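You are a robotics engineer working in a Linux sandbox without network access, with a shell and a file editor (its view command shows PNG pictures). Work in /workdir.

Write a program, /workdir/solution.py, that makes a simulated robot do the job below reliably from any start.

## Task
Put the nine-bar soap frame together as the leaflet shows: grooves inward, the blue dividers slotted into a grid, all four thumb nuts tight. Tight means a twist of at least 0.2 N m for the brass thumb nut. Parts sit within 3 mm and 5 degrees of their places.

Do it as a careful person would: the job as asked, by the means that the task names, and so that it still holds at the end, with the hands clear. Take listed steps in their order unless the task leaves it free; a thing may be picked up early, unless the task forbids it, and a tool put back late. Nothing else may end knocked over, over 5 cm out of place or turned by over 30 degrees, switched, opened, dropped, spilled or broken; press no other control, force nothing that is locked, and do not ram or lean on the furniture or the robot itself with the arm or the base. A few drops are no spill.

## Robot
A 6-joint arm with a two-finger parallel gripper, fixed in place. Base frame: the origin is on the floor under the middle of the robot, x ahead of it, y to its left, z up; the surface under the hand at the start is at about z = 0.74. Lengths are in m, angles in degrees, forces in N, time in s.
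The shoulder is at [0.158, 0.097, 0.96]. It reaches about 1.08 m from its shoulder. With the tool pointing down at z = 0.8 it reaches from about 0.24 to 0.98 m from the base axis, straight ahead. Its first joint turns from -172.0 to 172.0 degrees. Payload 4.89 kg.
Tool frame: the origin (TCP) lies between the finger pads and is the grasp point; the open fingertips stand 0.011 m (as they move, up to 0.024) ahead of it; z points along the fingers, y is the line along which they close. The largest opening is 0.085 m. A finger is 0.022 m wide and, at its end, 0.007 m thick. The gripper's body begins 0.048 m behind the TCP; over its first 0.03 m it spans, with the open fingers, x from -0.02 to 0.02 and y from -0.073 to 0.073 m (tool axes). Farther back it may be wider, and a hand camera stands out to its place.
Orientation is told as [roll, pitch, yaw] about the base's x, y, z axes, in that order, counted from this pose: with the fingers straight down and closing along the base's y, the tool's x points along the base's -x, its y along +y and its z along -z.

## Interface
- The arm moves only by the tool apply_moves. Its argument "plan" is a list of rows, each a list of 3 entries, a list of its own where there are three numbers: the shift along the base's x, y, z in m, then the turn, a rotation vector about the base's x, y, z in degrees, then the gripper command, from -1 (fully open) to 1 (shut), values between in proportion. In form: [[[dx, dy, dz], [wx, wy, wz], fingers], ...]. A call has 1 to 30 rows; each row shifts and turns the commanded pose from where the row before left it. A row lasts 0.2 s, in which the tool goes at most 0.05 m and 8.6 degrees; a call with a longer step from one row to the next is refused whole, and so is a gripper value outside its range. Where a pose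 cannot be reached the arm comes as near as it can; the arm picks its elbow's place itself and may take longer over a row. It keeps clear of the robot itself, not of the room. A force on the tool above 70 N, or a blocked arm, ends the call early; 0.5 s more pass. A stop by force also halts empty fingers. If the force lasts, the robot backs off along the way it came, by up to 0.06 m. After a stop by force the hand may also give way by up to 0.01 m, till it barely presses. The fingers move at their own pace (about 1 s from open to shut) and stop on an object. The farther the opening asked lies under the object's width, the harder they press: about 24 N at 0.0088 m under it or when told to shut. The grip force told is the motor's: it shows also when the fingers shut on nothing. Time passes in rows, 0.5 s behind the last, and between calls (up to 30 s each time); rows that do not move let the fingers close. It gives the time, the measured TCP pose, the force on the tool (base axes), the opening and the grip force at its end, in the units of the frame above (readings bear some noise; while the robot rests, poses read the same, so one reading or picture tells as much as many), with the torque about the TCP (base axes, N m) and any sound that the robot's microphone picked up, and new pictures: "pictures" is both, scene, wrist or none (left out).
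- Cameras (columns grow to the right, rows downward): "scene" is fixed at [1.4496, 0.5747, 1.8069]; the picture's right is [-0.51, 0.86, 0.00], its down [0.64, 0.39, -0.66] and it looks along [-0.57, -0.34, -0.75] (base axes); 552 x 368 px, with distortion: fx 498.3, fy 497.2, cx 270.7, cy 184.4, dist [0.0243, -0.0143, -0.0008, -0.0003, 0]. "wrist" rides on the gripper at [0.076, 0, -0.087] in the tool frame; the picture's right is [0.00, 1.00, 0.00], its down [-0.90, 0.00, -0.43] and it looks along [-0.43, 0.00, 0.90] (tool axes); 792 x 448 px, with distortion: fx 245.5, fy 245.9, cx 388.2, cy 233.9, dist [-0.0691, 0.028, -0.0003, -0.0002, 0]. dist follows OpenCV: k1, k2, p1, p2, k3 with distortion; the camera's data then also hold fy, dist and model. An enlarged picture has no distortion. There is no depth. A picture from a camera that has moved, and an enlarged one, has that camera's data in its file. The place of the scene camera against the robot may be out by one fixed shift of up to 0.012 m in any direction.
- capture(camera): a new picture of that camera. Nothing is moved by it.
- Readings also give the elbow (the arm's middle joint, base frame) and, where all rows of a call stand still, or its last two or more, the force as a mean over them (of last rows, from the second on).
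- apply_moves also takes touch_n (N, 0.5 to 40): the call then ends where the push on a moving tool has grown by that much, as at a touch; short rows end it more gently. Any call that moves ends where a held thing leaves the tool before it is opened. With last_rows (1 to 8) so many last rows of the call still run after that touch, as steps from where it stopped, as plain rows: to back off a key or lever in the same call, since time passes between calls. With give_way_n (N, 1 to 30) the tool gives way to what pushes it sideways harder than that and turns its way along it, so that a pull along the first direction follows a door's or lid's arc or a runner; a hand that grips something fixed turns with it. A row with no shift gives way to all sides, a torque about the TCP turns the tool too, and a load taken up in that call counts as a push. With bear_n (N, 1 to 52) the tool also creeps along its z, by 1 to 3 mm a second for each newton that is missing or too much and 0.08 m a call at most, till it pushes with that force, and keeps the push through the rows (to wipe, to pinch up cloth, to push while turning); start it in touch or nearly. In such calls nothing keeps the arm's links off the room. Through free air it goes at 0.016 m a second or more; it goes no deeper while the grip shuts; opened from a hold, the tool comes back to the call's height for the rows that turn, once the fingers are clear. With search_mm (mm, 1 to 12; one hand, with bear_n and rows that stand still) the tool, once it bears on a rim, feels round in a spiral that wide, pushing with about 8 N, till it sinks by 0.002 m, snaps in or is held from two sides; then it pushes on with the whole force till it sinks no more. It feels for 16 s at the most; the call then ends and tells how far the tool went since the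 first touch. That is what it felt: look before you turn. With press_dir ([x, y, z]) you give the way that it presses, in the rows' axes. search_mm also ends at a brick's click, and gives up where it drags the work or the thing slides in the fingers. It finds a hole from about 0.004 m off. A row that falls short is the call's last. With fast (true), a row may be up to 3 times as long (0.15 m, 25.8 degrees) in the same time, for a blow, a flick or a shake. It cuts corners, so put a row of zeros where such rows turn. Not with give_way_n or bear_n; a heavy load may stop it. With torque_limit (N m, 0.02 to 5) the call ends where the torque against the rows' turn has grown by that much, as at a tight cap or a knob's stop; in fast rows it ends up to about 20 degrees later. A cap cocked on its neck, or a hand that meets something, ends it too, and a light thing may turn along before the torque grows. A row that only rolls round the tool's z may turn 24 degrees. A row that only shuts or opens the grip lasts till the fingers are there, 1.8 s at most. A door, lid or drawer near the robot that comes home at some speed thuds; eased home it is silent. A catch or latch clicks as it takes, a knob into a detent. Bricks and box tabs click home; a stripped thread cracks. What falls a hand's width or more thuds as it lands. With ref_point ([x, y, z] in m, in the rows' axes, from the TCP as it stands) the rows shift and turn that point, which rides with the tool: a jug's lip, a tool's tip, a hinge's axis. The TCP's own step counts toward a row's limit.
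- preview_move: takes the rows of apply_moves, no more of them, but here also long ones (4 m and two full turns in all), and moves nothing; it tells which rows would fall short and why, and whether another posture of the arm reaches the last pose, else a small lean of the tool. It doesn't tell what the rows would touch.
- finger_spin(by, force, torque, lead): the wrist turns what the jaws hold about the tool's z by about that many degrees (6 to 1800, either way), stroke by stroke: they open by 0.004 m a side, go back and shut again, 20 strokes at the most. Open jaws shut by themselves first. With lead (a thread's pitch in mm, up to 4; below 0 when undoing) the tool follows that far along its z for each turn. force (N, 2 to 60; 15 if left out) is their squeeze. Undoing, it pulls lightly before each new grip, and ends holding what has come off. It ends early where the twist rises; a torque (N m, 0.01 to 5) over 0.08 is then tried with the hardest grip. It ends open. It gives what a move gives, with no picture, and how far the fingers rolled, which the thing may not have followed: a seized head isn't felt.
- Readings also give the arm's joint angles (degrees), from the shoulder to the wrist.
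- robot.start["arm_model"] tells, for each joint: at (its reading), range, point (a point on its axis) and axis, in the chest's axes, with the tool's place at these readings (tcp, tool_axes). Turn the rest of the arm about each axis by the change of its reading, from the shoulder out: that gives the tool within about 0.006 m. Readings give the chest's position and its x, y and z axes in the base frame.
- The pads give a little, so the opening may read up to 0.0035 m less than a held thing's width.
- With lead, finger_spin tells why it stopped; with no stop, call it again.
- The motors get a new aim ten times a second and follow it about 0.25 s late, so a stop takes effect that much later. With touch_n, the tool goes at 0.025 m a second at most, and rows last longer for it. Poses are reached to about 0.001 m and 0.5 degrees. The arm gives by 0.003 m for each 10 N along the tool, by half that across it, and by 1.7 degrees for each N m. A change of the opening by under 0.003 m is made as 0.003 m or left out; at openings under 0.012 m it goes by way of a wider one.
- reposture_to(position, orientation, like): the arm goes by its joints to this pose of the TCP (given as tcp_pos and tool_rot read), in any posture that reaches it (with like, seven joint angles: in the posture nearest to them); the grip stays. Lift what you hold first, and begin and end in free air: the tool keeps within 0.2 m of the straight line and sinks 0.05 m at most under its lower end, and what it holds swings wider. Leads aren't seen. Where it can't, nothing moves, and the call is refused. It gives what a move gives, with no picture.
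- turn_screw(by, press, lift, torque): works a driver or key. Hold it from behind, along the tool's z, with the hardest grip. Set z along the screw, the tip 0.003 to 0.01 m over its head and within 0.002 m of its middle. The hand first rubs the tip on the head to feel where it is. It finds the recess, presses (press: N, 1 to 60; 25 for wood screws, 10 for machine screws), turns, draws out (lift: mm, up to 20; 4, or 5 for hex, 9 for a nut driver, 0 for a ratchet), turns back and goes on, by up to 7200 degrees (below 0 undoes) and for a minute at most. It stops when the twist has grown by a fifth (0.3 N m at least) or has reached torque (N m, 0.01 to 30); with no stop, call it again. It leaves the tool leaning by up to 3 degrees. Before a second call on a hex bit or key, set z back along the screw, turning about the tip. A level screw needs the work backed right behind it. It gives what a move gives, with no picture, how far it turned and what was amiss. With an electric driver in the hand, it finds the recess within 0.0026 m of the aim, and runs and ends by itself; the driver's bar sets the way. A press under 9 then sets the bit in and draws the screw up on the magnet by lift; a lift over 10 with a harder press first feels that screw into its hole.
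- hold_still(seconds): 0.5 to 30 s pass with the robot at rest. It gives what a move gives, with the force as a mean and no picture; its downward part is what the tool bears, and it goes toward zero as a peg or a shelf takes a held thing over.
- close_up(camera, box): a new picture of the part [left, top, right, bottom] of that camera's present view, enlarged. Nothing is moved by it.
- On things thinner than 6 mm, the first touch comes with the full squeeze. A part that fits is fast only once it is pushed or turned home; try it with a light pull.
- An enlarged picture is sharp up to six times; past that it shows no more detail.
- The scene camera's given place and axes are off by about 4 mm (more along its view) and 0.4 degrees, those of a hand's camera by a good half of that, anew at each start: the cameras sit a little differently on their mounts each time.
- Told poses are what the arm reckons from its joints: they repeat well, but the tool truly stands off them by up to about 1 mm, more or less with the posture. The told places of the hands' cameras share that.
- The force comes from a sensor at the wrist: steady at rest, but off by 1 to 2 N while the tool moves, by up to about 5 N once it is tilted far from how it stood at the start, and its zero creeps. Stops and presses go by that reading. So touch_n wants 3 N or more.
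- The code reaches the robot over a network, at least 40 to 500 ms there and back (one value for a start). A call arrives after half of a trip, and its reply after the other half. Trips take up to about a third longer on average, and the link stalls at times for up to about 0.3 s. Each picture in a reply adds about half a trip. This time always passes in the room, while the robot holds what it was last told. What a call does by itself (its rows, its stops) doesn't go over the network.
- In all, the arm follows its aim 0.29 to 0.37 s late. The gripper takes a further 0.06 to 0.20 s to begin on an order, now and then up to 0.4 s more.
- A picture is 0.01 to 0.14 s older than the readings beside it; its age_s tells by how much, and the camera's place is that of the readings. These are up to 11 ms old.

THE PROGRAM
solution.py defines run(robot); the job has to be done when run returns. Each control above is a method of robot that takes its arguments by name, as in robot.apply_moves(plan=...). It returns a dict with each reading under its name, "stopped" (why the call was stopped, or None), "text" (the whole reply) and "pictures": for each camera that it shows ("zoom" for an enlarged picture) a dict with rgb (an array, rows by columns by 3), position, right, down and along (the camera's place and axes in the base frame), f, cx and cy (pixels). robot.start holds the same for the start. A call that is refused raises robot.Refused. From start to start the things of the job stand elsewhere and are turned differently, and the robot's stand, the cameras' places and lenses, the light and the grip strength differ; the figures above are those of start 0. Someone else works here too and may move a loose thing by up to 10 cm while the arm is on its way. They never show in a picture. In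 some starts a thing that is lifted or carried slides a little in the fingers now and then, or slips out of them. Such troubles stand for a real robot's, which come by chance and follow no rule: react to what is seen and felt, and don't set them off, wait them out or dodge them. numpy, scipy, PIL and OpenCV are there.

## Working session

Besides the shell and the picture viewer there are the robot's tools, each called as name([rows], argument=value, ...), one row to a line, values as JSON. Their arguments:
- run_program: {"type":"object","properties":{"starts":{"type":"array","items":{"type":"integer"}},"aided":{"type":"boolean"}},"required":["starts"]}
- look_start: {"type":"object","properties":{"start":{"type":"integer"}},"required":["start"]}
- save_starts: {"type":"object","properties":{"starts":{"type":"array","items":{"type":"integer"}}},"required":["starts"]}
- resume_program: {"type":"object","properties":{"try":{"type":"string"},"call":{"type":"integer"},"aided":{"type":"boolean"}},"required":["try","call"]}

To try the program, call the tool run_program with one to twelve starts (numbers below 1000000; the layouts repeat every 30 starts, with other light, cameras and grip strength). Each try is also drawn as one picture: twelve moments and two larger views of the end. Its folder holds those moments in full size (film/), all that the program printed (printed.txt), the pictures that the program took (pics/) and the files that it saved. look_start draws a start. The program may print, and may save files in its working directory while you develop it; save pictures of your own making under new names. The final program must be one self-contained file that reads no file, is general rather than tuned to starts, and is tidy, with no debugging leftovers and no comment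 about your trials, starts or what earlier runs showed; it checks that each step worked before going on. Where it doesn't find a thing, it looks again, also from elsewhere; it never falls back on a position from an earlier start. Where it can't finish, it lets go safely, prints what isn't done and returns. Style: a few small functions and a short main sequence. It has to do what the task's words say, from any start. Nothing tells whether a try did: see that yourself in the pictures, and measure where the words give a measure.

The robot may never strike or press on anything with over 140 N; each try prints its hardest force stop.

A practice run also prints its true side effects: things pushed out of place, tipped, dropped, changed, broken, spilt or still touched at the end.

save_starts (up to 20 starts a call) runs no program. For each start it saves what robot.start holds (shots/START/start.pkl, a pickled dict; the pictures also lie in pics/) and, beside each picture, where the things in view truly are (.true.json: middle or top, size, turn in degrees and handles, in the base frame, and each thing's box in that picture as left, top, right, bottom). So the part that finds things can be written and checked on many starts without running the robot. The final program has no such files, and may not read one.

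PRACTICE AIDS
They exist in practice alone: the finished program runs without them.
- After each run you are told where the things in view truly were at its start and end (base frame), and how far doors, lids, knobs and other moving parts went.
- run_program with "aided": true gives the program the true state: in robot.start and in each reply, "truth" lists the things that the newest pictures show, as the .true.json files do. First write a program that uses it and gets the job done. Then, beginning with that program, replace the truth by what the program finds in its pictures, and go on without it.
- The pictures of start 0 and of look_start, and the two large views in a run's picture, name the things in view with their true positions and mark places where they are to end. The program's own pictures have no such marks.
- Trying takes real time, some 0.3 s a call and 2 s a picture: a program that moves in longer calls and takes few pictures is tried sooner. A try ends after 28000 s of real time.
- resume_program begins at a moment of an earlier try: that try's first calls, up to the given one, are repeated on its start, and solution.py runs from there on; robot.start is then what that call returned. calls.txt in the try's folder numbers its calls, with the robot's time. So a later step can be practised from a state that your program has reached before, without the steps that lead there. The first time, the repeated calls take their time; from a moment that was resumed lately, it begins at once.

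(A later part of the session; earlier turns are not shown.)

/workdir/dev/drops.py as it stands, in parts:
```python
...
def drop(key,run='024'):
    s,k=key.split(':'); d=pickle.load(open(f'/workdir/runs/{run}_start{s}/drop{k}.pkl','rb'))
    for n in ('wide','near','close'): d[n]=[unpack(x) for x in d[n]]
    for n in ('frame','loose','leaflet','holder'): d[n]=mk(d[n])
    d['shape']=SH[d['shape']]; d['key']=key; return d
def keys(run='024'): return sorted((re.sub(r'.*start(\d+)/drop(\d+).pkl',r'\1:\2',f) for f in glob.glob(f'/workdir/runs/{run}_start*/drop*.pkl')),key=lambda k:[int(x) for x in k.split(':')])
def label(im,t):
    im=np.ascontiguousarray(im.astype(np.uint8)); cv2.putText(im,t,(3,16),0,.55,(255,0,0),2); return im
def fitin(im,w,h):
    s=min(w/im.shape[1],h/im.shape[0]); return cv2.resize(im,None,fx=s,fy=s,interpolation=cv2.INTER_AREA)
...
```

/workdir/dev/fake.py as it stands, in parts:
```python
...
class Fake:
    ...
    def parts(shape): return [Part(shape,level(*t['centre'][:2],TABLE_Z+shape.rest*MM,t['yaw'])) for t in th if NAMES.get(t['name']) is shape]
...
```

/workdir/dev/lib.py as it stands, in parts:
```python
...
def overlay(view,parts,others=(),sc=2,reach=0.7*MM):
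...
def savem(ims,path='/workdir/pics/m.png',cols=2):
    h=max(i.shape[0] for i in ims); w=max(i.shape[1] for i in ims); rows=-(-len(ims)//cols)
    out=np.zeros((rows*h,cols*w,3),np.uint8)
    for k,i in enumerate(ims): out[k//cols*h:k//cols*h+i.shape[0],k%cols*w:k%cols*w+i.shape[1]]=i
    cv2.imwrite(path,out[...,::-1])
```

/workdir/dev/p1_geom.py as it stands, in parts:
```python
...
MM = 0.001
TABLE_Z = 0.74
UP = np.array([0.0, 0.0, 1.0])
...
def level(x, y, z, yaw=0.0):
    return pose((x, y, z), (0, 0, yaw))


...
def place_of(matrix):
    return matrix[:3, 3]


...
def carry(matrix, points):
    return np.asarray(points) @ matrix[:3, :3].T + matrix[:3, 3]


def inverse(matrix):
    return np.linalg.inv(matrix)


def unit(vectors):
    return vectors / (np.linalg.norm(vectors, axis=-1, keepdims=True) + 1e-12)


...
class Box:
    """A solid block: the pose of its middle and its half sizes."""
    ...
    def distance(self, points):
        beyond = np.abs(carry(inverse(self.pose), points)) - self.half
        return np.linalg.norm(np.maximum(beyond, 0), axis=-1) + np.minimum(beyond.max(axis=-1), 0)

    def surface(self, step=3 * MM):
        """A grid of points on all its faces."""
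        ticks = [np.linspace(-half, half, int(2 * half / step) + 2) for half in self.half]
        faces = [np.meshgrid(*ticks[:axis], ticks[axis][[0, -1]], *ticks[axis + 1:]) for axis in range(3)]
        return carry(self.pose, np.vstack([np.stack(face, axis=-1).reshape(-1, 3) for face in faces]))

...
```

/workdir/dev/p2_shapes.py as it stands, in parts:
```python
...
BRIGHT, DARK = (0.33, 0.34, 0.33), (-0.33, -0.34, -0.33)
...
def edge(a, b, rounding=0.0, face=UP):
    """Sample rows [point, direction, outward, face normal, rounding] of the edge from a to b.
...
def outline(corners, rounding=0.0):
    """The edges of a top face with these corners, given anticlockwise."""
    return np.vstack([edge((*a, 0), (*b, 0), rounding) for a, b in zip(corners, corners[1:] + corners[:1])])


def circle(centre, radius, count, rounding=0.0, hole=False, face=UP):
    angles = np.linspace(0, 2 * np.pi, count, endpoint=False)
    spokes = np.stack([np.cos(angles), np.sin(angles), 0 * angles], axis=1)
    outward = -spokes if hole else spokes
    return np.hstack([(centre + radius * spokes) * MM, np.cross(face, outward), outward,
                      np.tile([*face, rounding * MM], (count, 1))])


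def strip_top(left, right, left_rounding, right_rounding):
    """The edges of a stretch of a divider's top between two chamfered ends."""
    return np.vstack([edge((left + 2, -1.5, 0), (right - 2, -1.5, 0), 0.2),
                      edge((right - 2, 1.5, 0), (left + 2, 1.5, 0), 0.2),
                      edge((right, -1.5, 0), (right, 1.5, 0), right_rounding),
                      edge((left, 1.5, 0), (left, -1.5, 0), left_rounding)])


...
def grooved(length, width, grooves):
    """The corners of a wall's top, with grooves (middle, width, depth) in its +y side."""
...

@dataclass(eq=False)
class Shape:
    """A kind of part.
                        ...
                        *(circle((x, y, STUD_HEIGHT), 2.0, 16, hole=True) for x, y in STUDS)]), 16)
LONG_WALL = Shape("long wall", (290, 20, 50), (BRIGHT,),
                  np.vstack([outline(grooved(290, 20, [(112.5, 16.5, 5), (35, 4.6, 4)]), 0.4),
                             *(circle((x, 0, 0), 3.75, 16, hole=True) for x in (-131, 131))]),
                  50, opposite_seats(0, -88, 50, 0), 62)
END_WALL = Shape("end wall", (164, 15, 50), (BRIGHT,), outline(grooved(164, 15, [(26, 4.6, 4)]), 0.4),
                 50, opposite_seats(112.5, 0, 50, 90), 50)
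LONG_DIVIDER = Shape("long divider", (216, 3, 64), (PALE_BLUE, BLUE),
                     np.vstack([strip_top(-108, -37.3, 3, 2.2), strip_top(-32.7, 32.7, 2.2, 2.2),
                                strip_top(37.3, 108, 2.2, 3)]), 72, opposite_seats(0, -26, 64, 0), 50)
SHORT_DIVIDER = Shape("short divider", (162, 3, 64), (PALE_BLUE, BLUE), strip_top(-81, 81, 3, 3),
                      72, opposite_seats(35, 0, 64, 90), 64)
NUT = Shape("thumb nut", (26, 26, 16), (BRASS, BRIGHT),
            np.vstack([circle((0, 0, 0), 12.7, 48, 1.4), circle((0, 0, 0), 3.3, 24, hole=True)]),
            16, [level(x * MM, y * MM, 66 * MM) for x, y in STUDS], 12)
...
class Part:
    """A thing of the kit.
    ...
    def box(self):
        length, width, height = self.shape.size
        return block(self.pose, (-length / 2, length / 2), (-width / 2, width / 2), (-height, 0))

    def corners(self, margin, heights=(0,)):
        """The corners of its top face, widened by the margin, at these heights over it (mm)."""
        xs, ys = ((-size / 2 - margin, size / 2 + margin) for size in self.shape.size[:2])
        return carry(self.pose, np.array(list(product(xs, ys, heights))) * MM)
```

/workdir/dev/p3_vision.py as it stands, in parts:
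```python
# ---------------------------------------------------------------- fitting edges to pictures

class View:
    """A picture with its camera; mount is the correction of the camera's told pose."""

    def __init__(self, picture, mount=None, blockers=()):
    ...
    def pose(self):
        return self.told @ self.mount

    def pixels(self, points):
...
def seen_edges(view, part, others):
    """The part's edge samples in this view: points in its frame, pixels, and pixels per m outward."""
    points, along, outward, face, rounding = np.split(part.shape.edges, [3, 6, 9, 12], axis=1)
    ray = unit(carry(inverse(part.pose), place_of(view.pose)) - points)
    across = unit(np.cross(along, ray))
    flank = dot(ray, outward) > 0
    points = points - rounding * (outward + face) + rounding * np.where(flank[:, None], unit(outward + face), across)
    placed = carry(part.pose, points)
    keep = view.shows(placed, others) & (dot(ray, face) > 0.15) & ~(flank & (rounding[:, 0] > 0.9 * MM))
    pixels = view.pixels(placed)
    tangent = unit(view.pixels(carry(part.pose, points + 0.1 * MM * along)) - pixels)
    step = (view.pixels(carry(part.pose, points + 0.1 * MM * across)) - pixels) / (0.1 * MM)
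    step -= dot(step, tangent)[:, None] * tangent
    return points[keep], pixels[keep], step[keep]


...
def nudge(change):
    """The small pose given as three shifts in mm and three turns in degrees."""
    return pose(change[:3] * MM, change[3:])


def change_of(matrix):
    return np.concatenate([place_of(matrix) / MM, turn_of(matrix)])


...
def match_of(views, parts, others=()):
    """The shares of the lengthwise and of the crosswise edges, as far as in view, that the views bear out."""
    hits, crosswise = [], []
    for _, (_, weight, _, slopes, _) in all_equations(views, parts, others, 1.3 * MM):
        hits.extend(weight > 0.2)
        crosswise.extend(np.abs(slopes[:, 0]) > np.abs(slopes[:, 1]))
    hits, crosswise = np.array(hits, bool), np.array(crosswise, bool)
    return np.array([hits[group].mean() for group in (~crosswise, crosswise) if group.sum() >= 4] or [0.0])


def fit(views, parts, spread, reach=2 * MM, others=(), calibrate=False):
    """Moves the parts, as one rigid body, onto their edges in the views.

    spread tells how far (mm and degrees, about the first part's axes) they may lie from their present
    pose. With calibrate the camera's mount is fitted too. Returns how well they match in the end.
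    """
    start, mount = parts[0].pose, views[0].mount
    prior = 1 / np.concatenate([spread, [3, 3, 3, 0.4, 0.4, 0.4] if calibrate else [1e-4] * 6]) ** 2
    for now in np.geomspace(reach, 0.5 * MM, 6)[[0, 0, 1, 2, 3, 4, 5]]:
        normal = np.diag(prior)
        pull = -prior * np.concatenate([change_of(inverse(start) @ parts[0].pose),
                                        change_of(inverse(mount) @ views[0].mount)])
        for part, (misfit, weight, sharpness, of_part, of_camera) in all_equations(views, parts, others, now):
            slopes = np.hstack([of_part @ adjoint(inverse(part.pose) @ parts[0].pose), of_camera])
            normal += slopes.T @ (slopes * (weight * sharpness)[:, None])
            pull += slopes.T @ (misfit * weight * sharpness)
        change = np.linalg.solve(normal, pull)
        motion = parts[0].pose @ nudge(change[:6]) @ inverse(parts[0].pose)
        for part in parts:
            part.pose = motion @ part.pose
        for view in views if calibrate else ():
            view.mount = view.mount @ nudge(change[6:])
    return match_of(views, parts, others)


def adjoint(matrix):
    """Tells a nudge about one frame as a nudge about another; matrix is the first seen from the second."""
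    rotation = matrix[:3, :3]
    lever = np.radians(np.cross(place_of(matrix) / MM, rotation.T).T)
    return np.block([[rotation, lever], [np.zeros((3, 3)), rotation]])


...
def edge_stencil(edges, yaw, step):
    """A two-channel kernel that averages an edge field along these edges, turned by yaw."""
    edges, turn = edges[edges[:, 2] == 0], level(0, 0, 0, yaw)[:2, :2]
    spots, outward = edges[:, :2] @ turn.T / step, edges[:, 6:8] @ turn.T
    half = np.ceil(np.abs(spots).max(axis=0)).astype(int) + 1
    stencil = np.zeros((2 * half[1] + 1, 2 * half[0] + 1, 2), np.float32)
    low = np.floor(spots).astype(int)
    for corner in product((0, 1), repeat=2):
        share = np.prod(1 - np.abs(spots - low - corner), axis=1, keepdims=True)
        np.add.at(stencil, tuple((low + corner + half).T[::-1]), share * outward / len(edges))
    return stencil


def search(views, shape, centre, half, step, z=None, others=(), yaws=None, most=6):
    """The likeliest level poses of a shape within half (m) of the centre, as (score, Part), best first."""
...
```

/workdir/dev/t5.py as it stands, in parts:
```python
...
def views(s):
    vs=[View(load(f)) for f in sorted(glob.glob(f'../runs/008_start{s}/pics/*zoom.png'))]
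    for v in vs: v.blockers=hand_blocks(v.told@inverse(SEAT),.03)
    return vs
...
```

View /workdir/pics/m1.png

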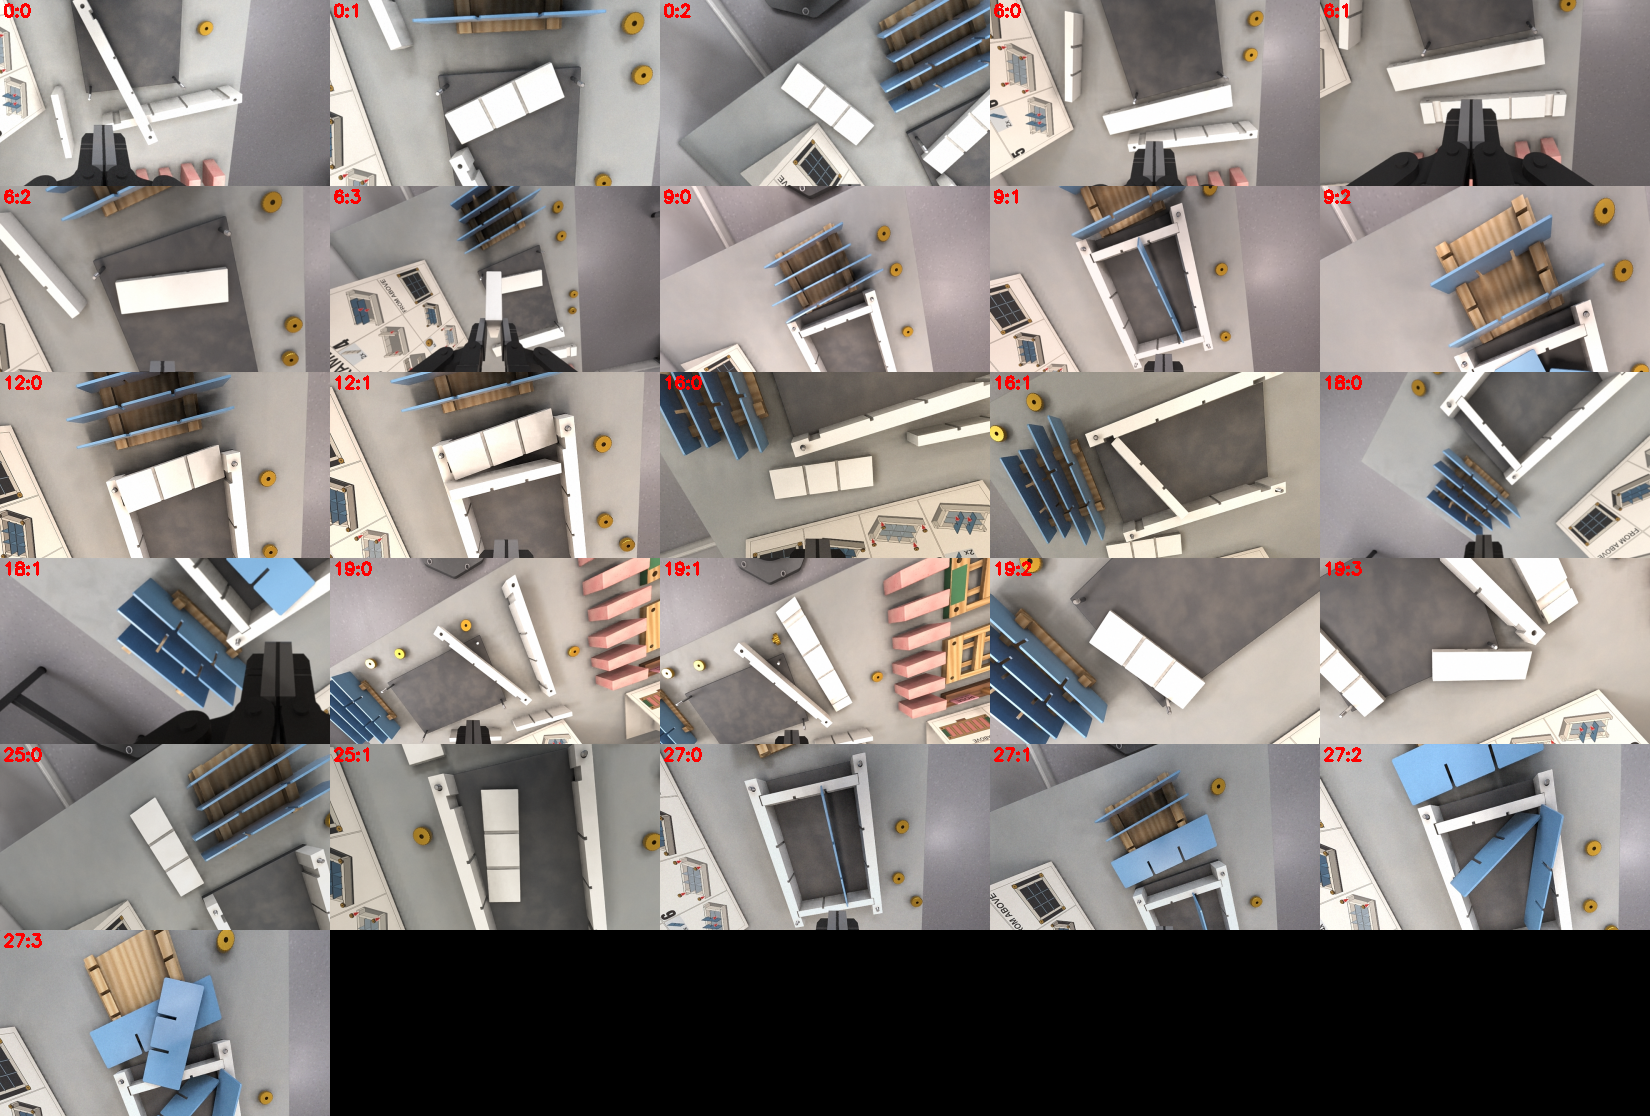

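View /workdir/pics/m2.png

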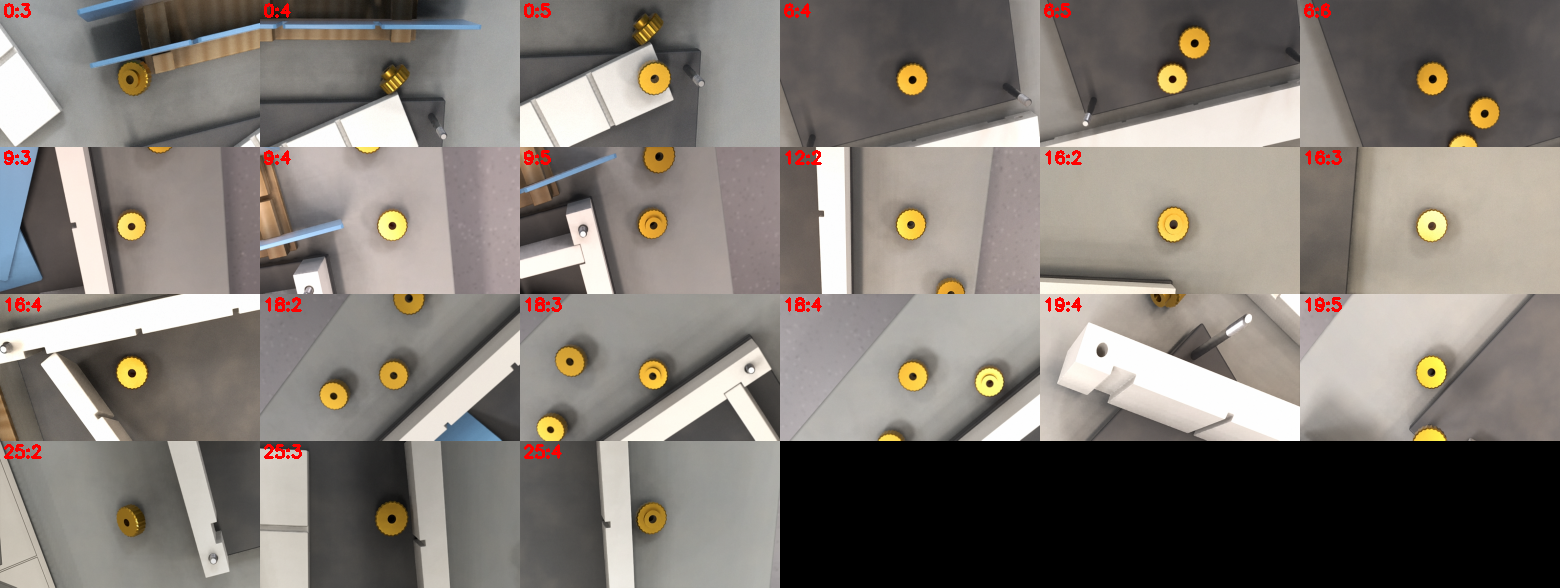

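```bash
cd /workdir/dev
python3 - <<'EOF'
def sub(f,a,b,n=1):
    s=open(f).read(); assert s.count(a)>=1,(f,a); open(f,'w').write(s.replace(a,b) if n==0 else s.replace(a,b,n))
f='p2_shapes.py'
sub(f,'''@dataclass(eq=False)
class Shape:''','''def edges_at(face, edges):
    """The edge samples of a top face, moved to a face with this pose."""
    return np.hstack([carry(face, edges[:, :3]), *(edges[:, k:k + 3] @ face[:3, :3].T for k in (3, 6, 9)), edges[:, 12:]])


def sides(length, width, height, slots=(), turn=90):
    """The edges of both broad faces. Slots are cut from the top, or with a turn of -90 from the bottom."""
    face = pose((0, 0, -height * MM / 2), (turn, 0, 0)) @ pose((0, 0, width * MM / 2))
    edges = outline(grooved(length, height, list(slots)), 0.3)
    return np.vstack([edges_at(level(0, 0, 0, yaw) @ face, edges) for yaw in (0, 180)])


def nut_face(boss):
    """The rim and the bore of a thumb nut, from a side on which its middle stands out by this much."""
    return np.vstack([circle((0, 0, -boss), 12.7, 48, 1.4), circle((0, 0, 0), 3.3, 24, hole=True)])


@dataclass(eq=False)
class Shape:''')
sub(f,'''for x in (-131, 131))]),''','''for x in (-131, 131)), sides(290, 20, 50)]),''')
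sub(f,'''(BRIGHT,), outline(grooved(164, 15, [(26, 4.6, 4)]), 0.4),
''','''(BRIGHT,),
                 np.vstack([outline(grooved(164, 15, [(26, 4.6, 4)]), 0.4), sides(164, 15, 50)]),
''')
sub(f,'''strip_top(37.3, 108, 2.2, 3)]), 72,''','''strip_top(37.3, 108, 2.2, 3), sides(216, 3, 64, [(35, 4.6, 32)])]),
                     72,''')
sub(f,''' strip_top(-81, 81, 3, 3),
''','''
                      np.vstack([strip_top(-81, 81, 3, 3), sides(162, 3, 64, [(26, 4.6, 32)], -90)]),
''')
sub(f,'''            np.vstack([circle((0, 0, 0), 12.7, 48, 1.4), circle((0, 0, 0), 3.3, 24, hole=True)]),''','''            np.vstack([nut_face(0), edges_at(pose((0, 0, -16 * MM), (0, 180, 0)), nut_face(4))]),''')
sub(f,'''    def corners(self, margin''','''    def middle(self):
        return place_of(self.box().pose)

    def flipped(self, turn):
        """The part as it would be, turned about its middle."""
        middle = pose((0, 0, -self.shape.size[2] * MM / 2))
        return Part(self.shape, self.pose @ middle @ pose(turn=turn) @ inverse(middle))

    def corners(self, margin''')
f='p3_vision.py'
sub(f,'''# ---------------------------------------------------------------- fitting edges to pictures
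''','''# ---------------------------------------------------------------- fitting edges to pictures

TURNED_UP = 0.45  # A face that looks upward by this much is lit well enough to stand out.

''')
sub(f,'''    """The part's edge samples in this view: points in its frame, pixels, and pixels per m outward."""
    points, along, outward, face, rounding = np.split(part.shape.edges, [3, 6, 9, 12], axis=1)''','''    """The edge samples of the part's upper faces in this view: points in its frame, pixels, and pixels per m outward."""
    edges = part.shape.edges[part.shape.edges[:, 9:12] @ part.pose[2, :3] > TURNED_UP]
    points, along, outward, face, rounding = np.split(edges, [3, 6, 9, 12], axis=1)''')
sub(f,'crosswise.extend(np.abs(slopes[:, 0]) > np.abs(slopes[:, 1]))','crosswise.extend(np.abs(slopes[:, 0]) > 0.4)')
sub(f,'''def fit(views, parts, spread, reach=2 * MM, others=(), calibrate=False):''','''def fit(views, parts, spread, reach=2 * MM, others=(), about=None, calibrate=False):''')
sub(f,'''    spread tells how far (mm and degrees, about the first part's axes) they may lie from their present
    pose. With calibrate the camera's mount is fitted too. Returns how well they match in the end.
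    """
    start, mount = parts[0].pose, views[0].mount''','''    spread tells how far (mm and degrees, about these axes or else the first part's) they may lie from their
    present pose. With calibrate the camera's mount is fitted too. Returns how well they match in the end.
    """
    start = axes = parts[0].pose if about is None else about
    mount = views[0].mount''')
sub(f,'change_of(inverse(start) @ parts[0].pose)','change_of(inverse(start) @ axes)')
sub(f,'adjoint(inverse(part.pose) @ parts[0].pose)','adjoint(inverse(part.pose) @ axes)')
sub(f,'''        motion = parts[0].pose @ nudge(change[:6]) @ inverse(parts[0].pose)
''','''        motion = axes @ nudge(change[:6]) @ inverse(axes)
        axes = motion @ axes
''')
sub(f,'edges[edges[:, 2] == 0], level','edges[(edges[:, 2] == 0) & (edges[:, 11] == 1)], level')
EOF
cat > p3b_fallen.py <<'EOF'
# ---------------------------------------------------------------- parts that lie any way

def poses_from(places, axes):
    poses = np.tile(np.eye(4), (len(places), 1, 1))
    poses[:, :3, :3], poses[:, :3, 3] = axes, places
    return poses


def contrast(views, shape, poses, every=4):
    """For each of the poses: how clearly the views show the upper faces of the shape there, from -1 to 1."""
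    points, outward, face = (shape.edges[::every, k:k + 3] @ poses[:, :3, :3].transpose(0, 2, 1) for k in (0, 6, 9))
    upper, total = face[..., 2] > TURNED_UP, 0
    for view in views:
        grey = view.image @ np.float32(shape.colours[0])
        inner, outer = (map_coordinates(grey, view.pixels(poses[:, None, :3, 3] + points + step * outward).T[::-1],
                                        order=1, mode="nearest").T for step in (-1.5 * MM, 1.5 * MM))
        total = total + (inner - outer) / (np.abs(inner - outer) + 15)
    return np.sum(total * upper, axis=1) / np.maximum(upper.sum(axis=1), 1) / len(views)


def line_in_space(views, view, line):
    """The pose of a straight edge that one view shows as if it lay level: where the other views agree most."""
    eye, ends = place_of(view.pose), carry(line.pose, [(-0.06, 0, 0), (0.06, 0, 0)])
    heights = np.array([(z - rise, z + rise) for z in np.arange(TABLE_Z, TABLE_Z + 0.125, 4 * MM)
                        for rise in np.arange(-0.03, 0.031, 3 * MM)])
    ends = eye + (ends - eye) * ((heights - eye[2]) / (ends[:, 2] - eye[2]))[..., None]
    along = unit(ends[:, 1] - ends[:, 0])
    inward = unit(np.cross(UP, along))
    poses = poses_from(ends.mean(axis=1), np.stack([along, inward, np.cross(along, inward)], axis=-1))
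    return poses[contrast(views, line.shape, poses, 2).argmax()]


def bar_at_line(views, shape, line):
    """The wall or divider that has one of its long upper edges on this line, and its contrast."""
    _, width, height = np.multiply(shape.size, MM)
    corners = np.array(list(product([0], (-width / 2, width / 2), (-height, 0))))
    poses = []
    for roll in (pose(turn=(angle, 0, 0)) for angle in np.arange(-150, 151, 6)):
        corner = max(carry(roll, corners), key=lambda corner: corner[2] - 2 * corner[1])
        poses += [line @ pose((shift, 0, 0) - corner) @ roll for shift in np.arange(-0.06, 0.061, 3 * MM)]
    scores = contrast(views, shape, np.array(poses))
    return scores.max(), Part(shape, poses[scores.argmax()])


def bar_guesses(views, shape, centre, half, known):
    """Poses of a wall or divider that lies any way, from the long straight edges that no known thing explains."""
    length = 0.8 * shape.size[0]
    line = Shape("edge", (length, 2, 2), shape.colours, edge((-length / 2, 0, 0), (length / 2, 0, 0)), 0)
    masks, guesses = [Box(box.pose, box.half + 2 * MM) for box in known], []
    for view in views:
        for _, seen in search([view], line, centre, half, 2 * MM, others=masks, yaws=np.arange(0, 360, 1.5), most=10):
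            guesses.append(bar_at_line(views, shape, line_in_space(views, view, seen)))
    return [part for _, part in sorted(guesses, key=lambda guess: -guess[0])]


EOF
ls p*.py; cat > t10.py <<'EOF'
from drops import *
import time
from multiprocessing import Pool
def is_possible(part,known):
    pts=part.box().surface(.008)
    return pts[:,2].min()>TABLE_Z-4*MM and all(b.distance(pts).min()>-4*MM and part.box().distance(place_of(b.pose))>0 for b in known)
def job(a):
    k,kind=a; d=drop(k); shape=d['shape']; t=time.process_time(); views=d[kind]
    known=[p.box() for p in d['frame'][1:]+d['loose']+d['leaflet']]
    gs=bar_guesses(views,shape,d['at'],.2 if kind=='near' else .4,known)
    res=[]
    for g in gs[:10]:
        c0=contrast(views,shape,g.pose[None])[0]
        m=fit(views,[g],(5,5,5,8,4,4),5*MM,known+[d['frame'][0].box()])
        res.append((m.mean(),c0,contrast(views,shape,g.pose[None],1)[0],m,g,is_possible(g,known)))
    res.sort(key=lambda r:-r[0]-r[2]+5*(not r[5]))
    tr=[t for t in d['truth'].values() if shape.name in t['name']]
    out=''
    best=res[0]; rest=[r for r in res if np.linalg.norm(r[4].middle()-best[4].middle())>.006][:1]
    for r in [best]+rest:
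        g=r[4]; tt=min(tr,key=lambda t:np.linalg.norm(t['centre']-g.middle()))
        out+=' | %s c%.2f>%.2f %s err %s tilt %.0f/%d'%(r[3],r[1],r[2],'' if r[5] else 'IMP',np.round((g.middle()-tt['centre'])/MM).astype(int),np.degrees(np.arccos(g.pose[2,2])),tt['tilt'])
    return '%s %s %.0fs%s'%(k,shape.name,time.process_time()-t,out),label(fitin(overlay(views[1],[best[4]],known,sc=1,reach=1.3*MM),400,300),k)
if __name__=='__main__':
    import sys
    ks=sys.argv[2:] or [k for k in keys() if drop(k)['shape'] is not NUT and k!='6:3']
    ims=[]
    for o,im in Pool(2).imap(job,[(k,sys.argv[1]) for k in ks]): print(o,flush=True); ims.append(im)
    savem(ims,cols=5)
EOF
python3 -c "
import glob;print(sorted(glob.glob('p[0-9]*.py')))"; time python3 t10.py near
```

```text
p1_geom.py
p2_shapes.py
p3_vision.py
p3b_fallen.py
p4_arm.py
p5_cam.py
p6_plan.py
p7_bench.py
p8_job.py
pic.py
['p1_geom.py', 'p2_shapes.py', 'p3_vision.py', 'p3b_fallen.py', 'p4_arm.py', 'p5_cam.py', 'p6_plan.py', 'p7_bench.py', 'p8_job.py']
0:0 long wall 19s | [0.9  0.82] c0.57>0.84  err [-1  0  1] tilt 8/8 | [0.82 0.83] c0.56>0.58  err [1 0 2] tilt 6/0
0:1 end wall 15s | [0.98 1.  ] c0.89>0.91  err [-1  1  1] tilt 92/90 | [0.8  0.02] c0.48>0.49  err [-150   27   56] tilt 119/90
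0:2 end wall 16s | [1. 1.] c0.80>0.88  err [-1  1  2] tilt 89/90 | [0.95 1.  ] c0.62>0.64  err [-1  0  3] tilt 89/90
6:0 long wall 21s | [1. 1.] c0.87>0.88  err [1 0 1] tilt 89/90 | [0.88 0.  ] c0.66>0.66  err [  3 -38   3] tilt 91/90
6:1 long wall 20s | [1. 1.] c0.87>0.88  err [0 0 1] tilt 88/90 | [0.86 1.  ] c0.73>0.71  err [0 0 1] tilt 89/90
6:2 end wall 17s | [1. 1.] c0.90>0.91  err [0 1 2] tilt 89/90 | [0.58 0.05] c0.38>0.37 IMP err [127 134 -20] tilt 75/90
9:0 long divider 18s | [1.   0.95] c0.76>0.88  err [-1  0  1] tilt 3/0 | [1.   0.93] c0.51>0.88  err [-8 -1  2] tilt 15/0
9:1 long divider 17s | [1. 1.] c0.81>0.86  err [-8 -2  2] tilt 16/8 | [1.  0.9] c0.66>0.82  err [-1 -1  2] tilt 15/14
9:2 short divider 15s | [1.   0.96] c0.84>0.86  err [-12  -1   3] tilt 18/4 | [0.97 1.  ] c0.72>0.80  err [-1  1  2] tilt 99/98
12:0 end wall 15s | [0.94 0.89] c0.82>0.84  err [ 0 -1  0] tilt 90/89 | [0.91 0.24] c0.74>0.72  err [  2 -14   3] tilt 89/89
12:1 end wall 16s | [0.98 0.94] c0.72>0.85  err [ 0 -1  0] tilt 20/20 | [0.92 0.92] c0.85>0.86  err [ 0 -1 -1] tilt 90/89
16:0 end wall 16s | [0.99 1.  ] c0.84>0.88  err [-1  0  0] tilt 91/90 | [0.66 0.72] c0.50>0.45  err [   1 -152    0] tilt 148/0
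16:1 end wall 16s | [0.97 1.  ] c0.70>0.84  err [-1  0  1] tilt 91/90 | [0.98 0.91] c0.85>0.87  err [1 0 1] tilt 18/19
18:0 long divider 17s | [0.99 1.  ] c0.71>0.84  err [15  1  5] tilt 26/0 | [0.97 0.98] c0.47>0.84  err [6 1 1] tilt 9/0
18:1 short divider 17s | [1. 1.] c0.73>0.73  err [1 1 1] tilt 95/93 | [0.77 0.07] c0.40>0.35  err [  4 -34 -10] tilt 84/93
19:0 long wall 21s | [0.86 0.94] c0.55>0.86  err [0 0 1] tilt 2/0 | [0.76 0.18] c0.47>0.55  err [-7  2 17] tilt 150/0
19:1 long wall 20s | [0.97 1.  ] c0.89>0.88  err [0 0 1] tilt 89/90 | [0.88 0.81] c0.83>0.87  err [ 2 -1  2] tilt 5/0
19:2 end wall 16s | [0.98 1.  ] c0.80>0.90  err [ 0 -1  1] tilt 88/90 | [0.84 0.07] c0.49>0.61  err [-14 -24   1] tilt 92/90
19:3 end wall 17s | [0.97 0.98] c0.85>0.89  err [ 0 -1  2] tilt 102/78 | [0.98 1.  ] c0.69>0.71  err [0 1 2] tilt 89/90
25:0 end wall 16s | [1. 1.] c0.87>0.88  err [1 0 1] tilt 90/90 | [1.   0.47] c0.49>0.43 IMP err [ 127 -143   -2] tilt 103/90
25:1 end wall 17s | [0.99 1.  ] c0.87>0.91  err [1 0 1] tilt 90/90 | [0.98 1.  ] c0.70>0.77  err [2 0 2] tilt 91/90
27:0 long divider 19s | [1. 1.] c0.76>0.80  err [1 0 0] tilt 14/14 | [0.54 0.31] c0.30>0.33 IMP err [ 204  197 -105] tilt 12/14
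27:1 long divider 20s | [1. 1.] c0.87>0.89  err [ 1 -1  0] tilt 90/90 | [0.98 1.  ] c0.71>0.74  err [0 5 1] tilt 16/14
27:2 short divider 17s | [0.9  0.45] c0.65>0.64  err [ 7  3 -2] tilt 22/30 | [0.89 0.35] c0.62>0.65  err [18 -7  3] tilt 20/30
27:3 short divider 17s | [0.99 1.  ] c0.59>0.83  err [ 1 -1  0] tilt 82/81 | [0.87 0.2 ] c0.65>0.63  err [23  0  1] tilt 21/34
real	3m47.282s
user	6m35.696s
sys	0m40.496s
```

```bash
cd /workdir; ls; ls dev; wc -l dev/p*.py
```

```text
dev
lay.py
lg.sh
mont.py
pic_at.py
pics
runs
shots
slides.py
solution.py
start0
summ.py
summ.txt
truthlib.py
base0.npy
build.py
drops.py
fake.py
lib.py
mount0.npy
p1_geom.py
p2_shapes.py
p3_vision.py
p3b_fallen.py
p4_arm.py
p5_cam.py
p6_plan.py
p7_bench.py
p8_job.py
pic.py
t1.py
t10.py
t2.py
t3.py
t4.py
t5.py
t6.py
t7.py
t8.py
t9.py
x_drop.py
x_log.py
x_q.py
x_survey.py
  118 dev/p1_geom.py
  152 dev/p2_shapes.py
  230 dev/p3_vision.py
   55 dev/p3b_fallen.py
  165 dev/p4_arm.py
   43 dev/p5_cam.py
   98 dev/p6_plan.py
  236 dev/p7_bench.py
  399 dev/p8_job.py
   25 dev/pic.py
 1521 total
```

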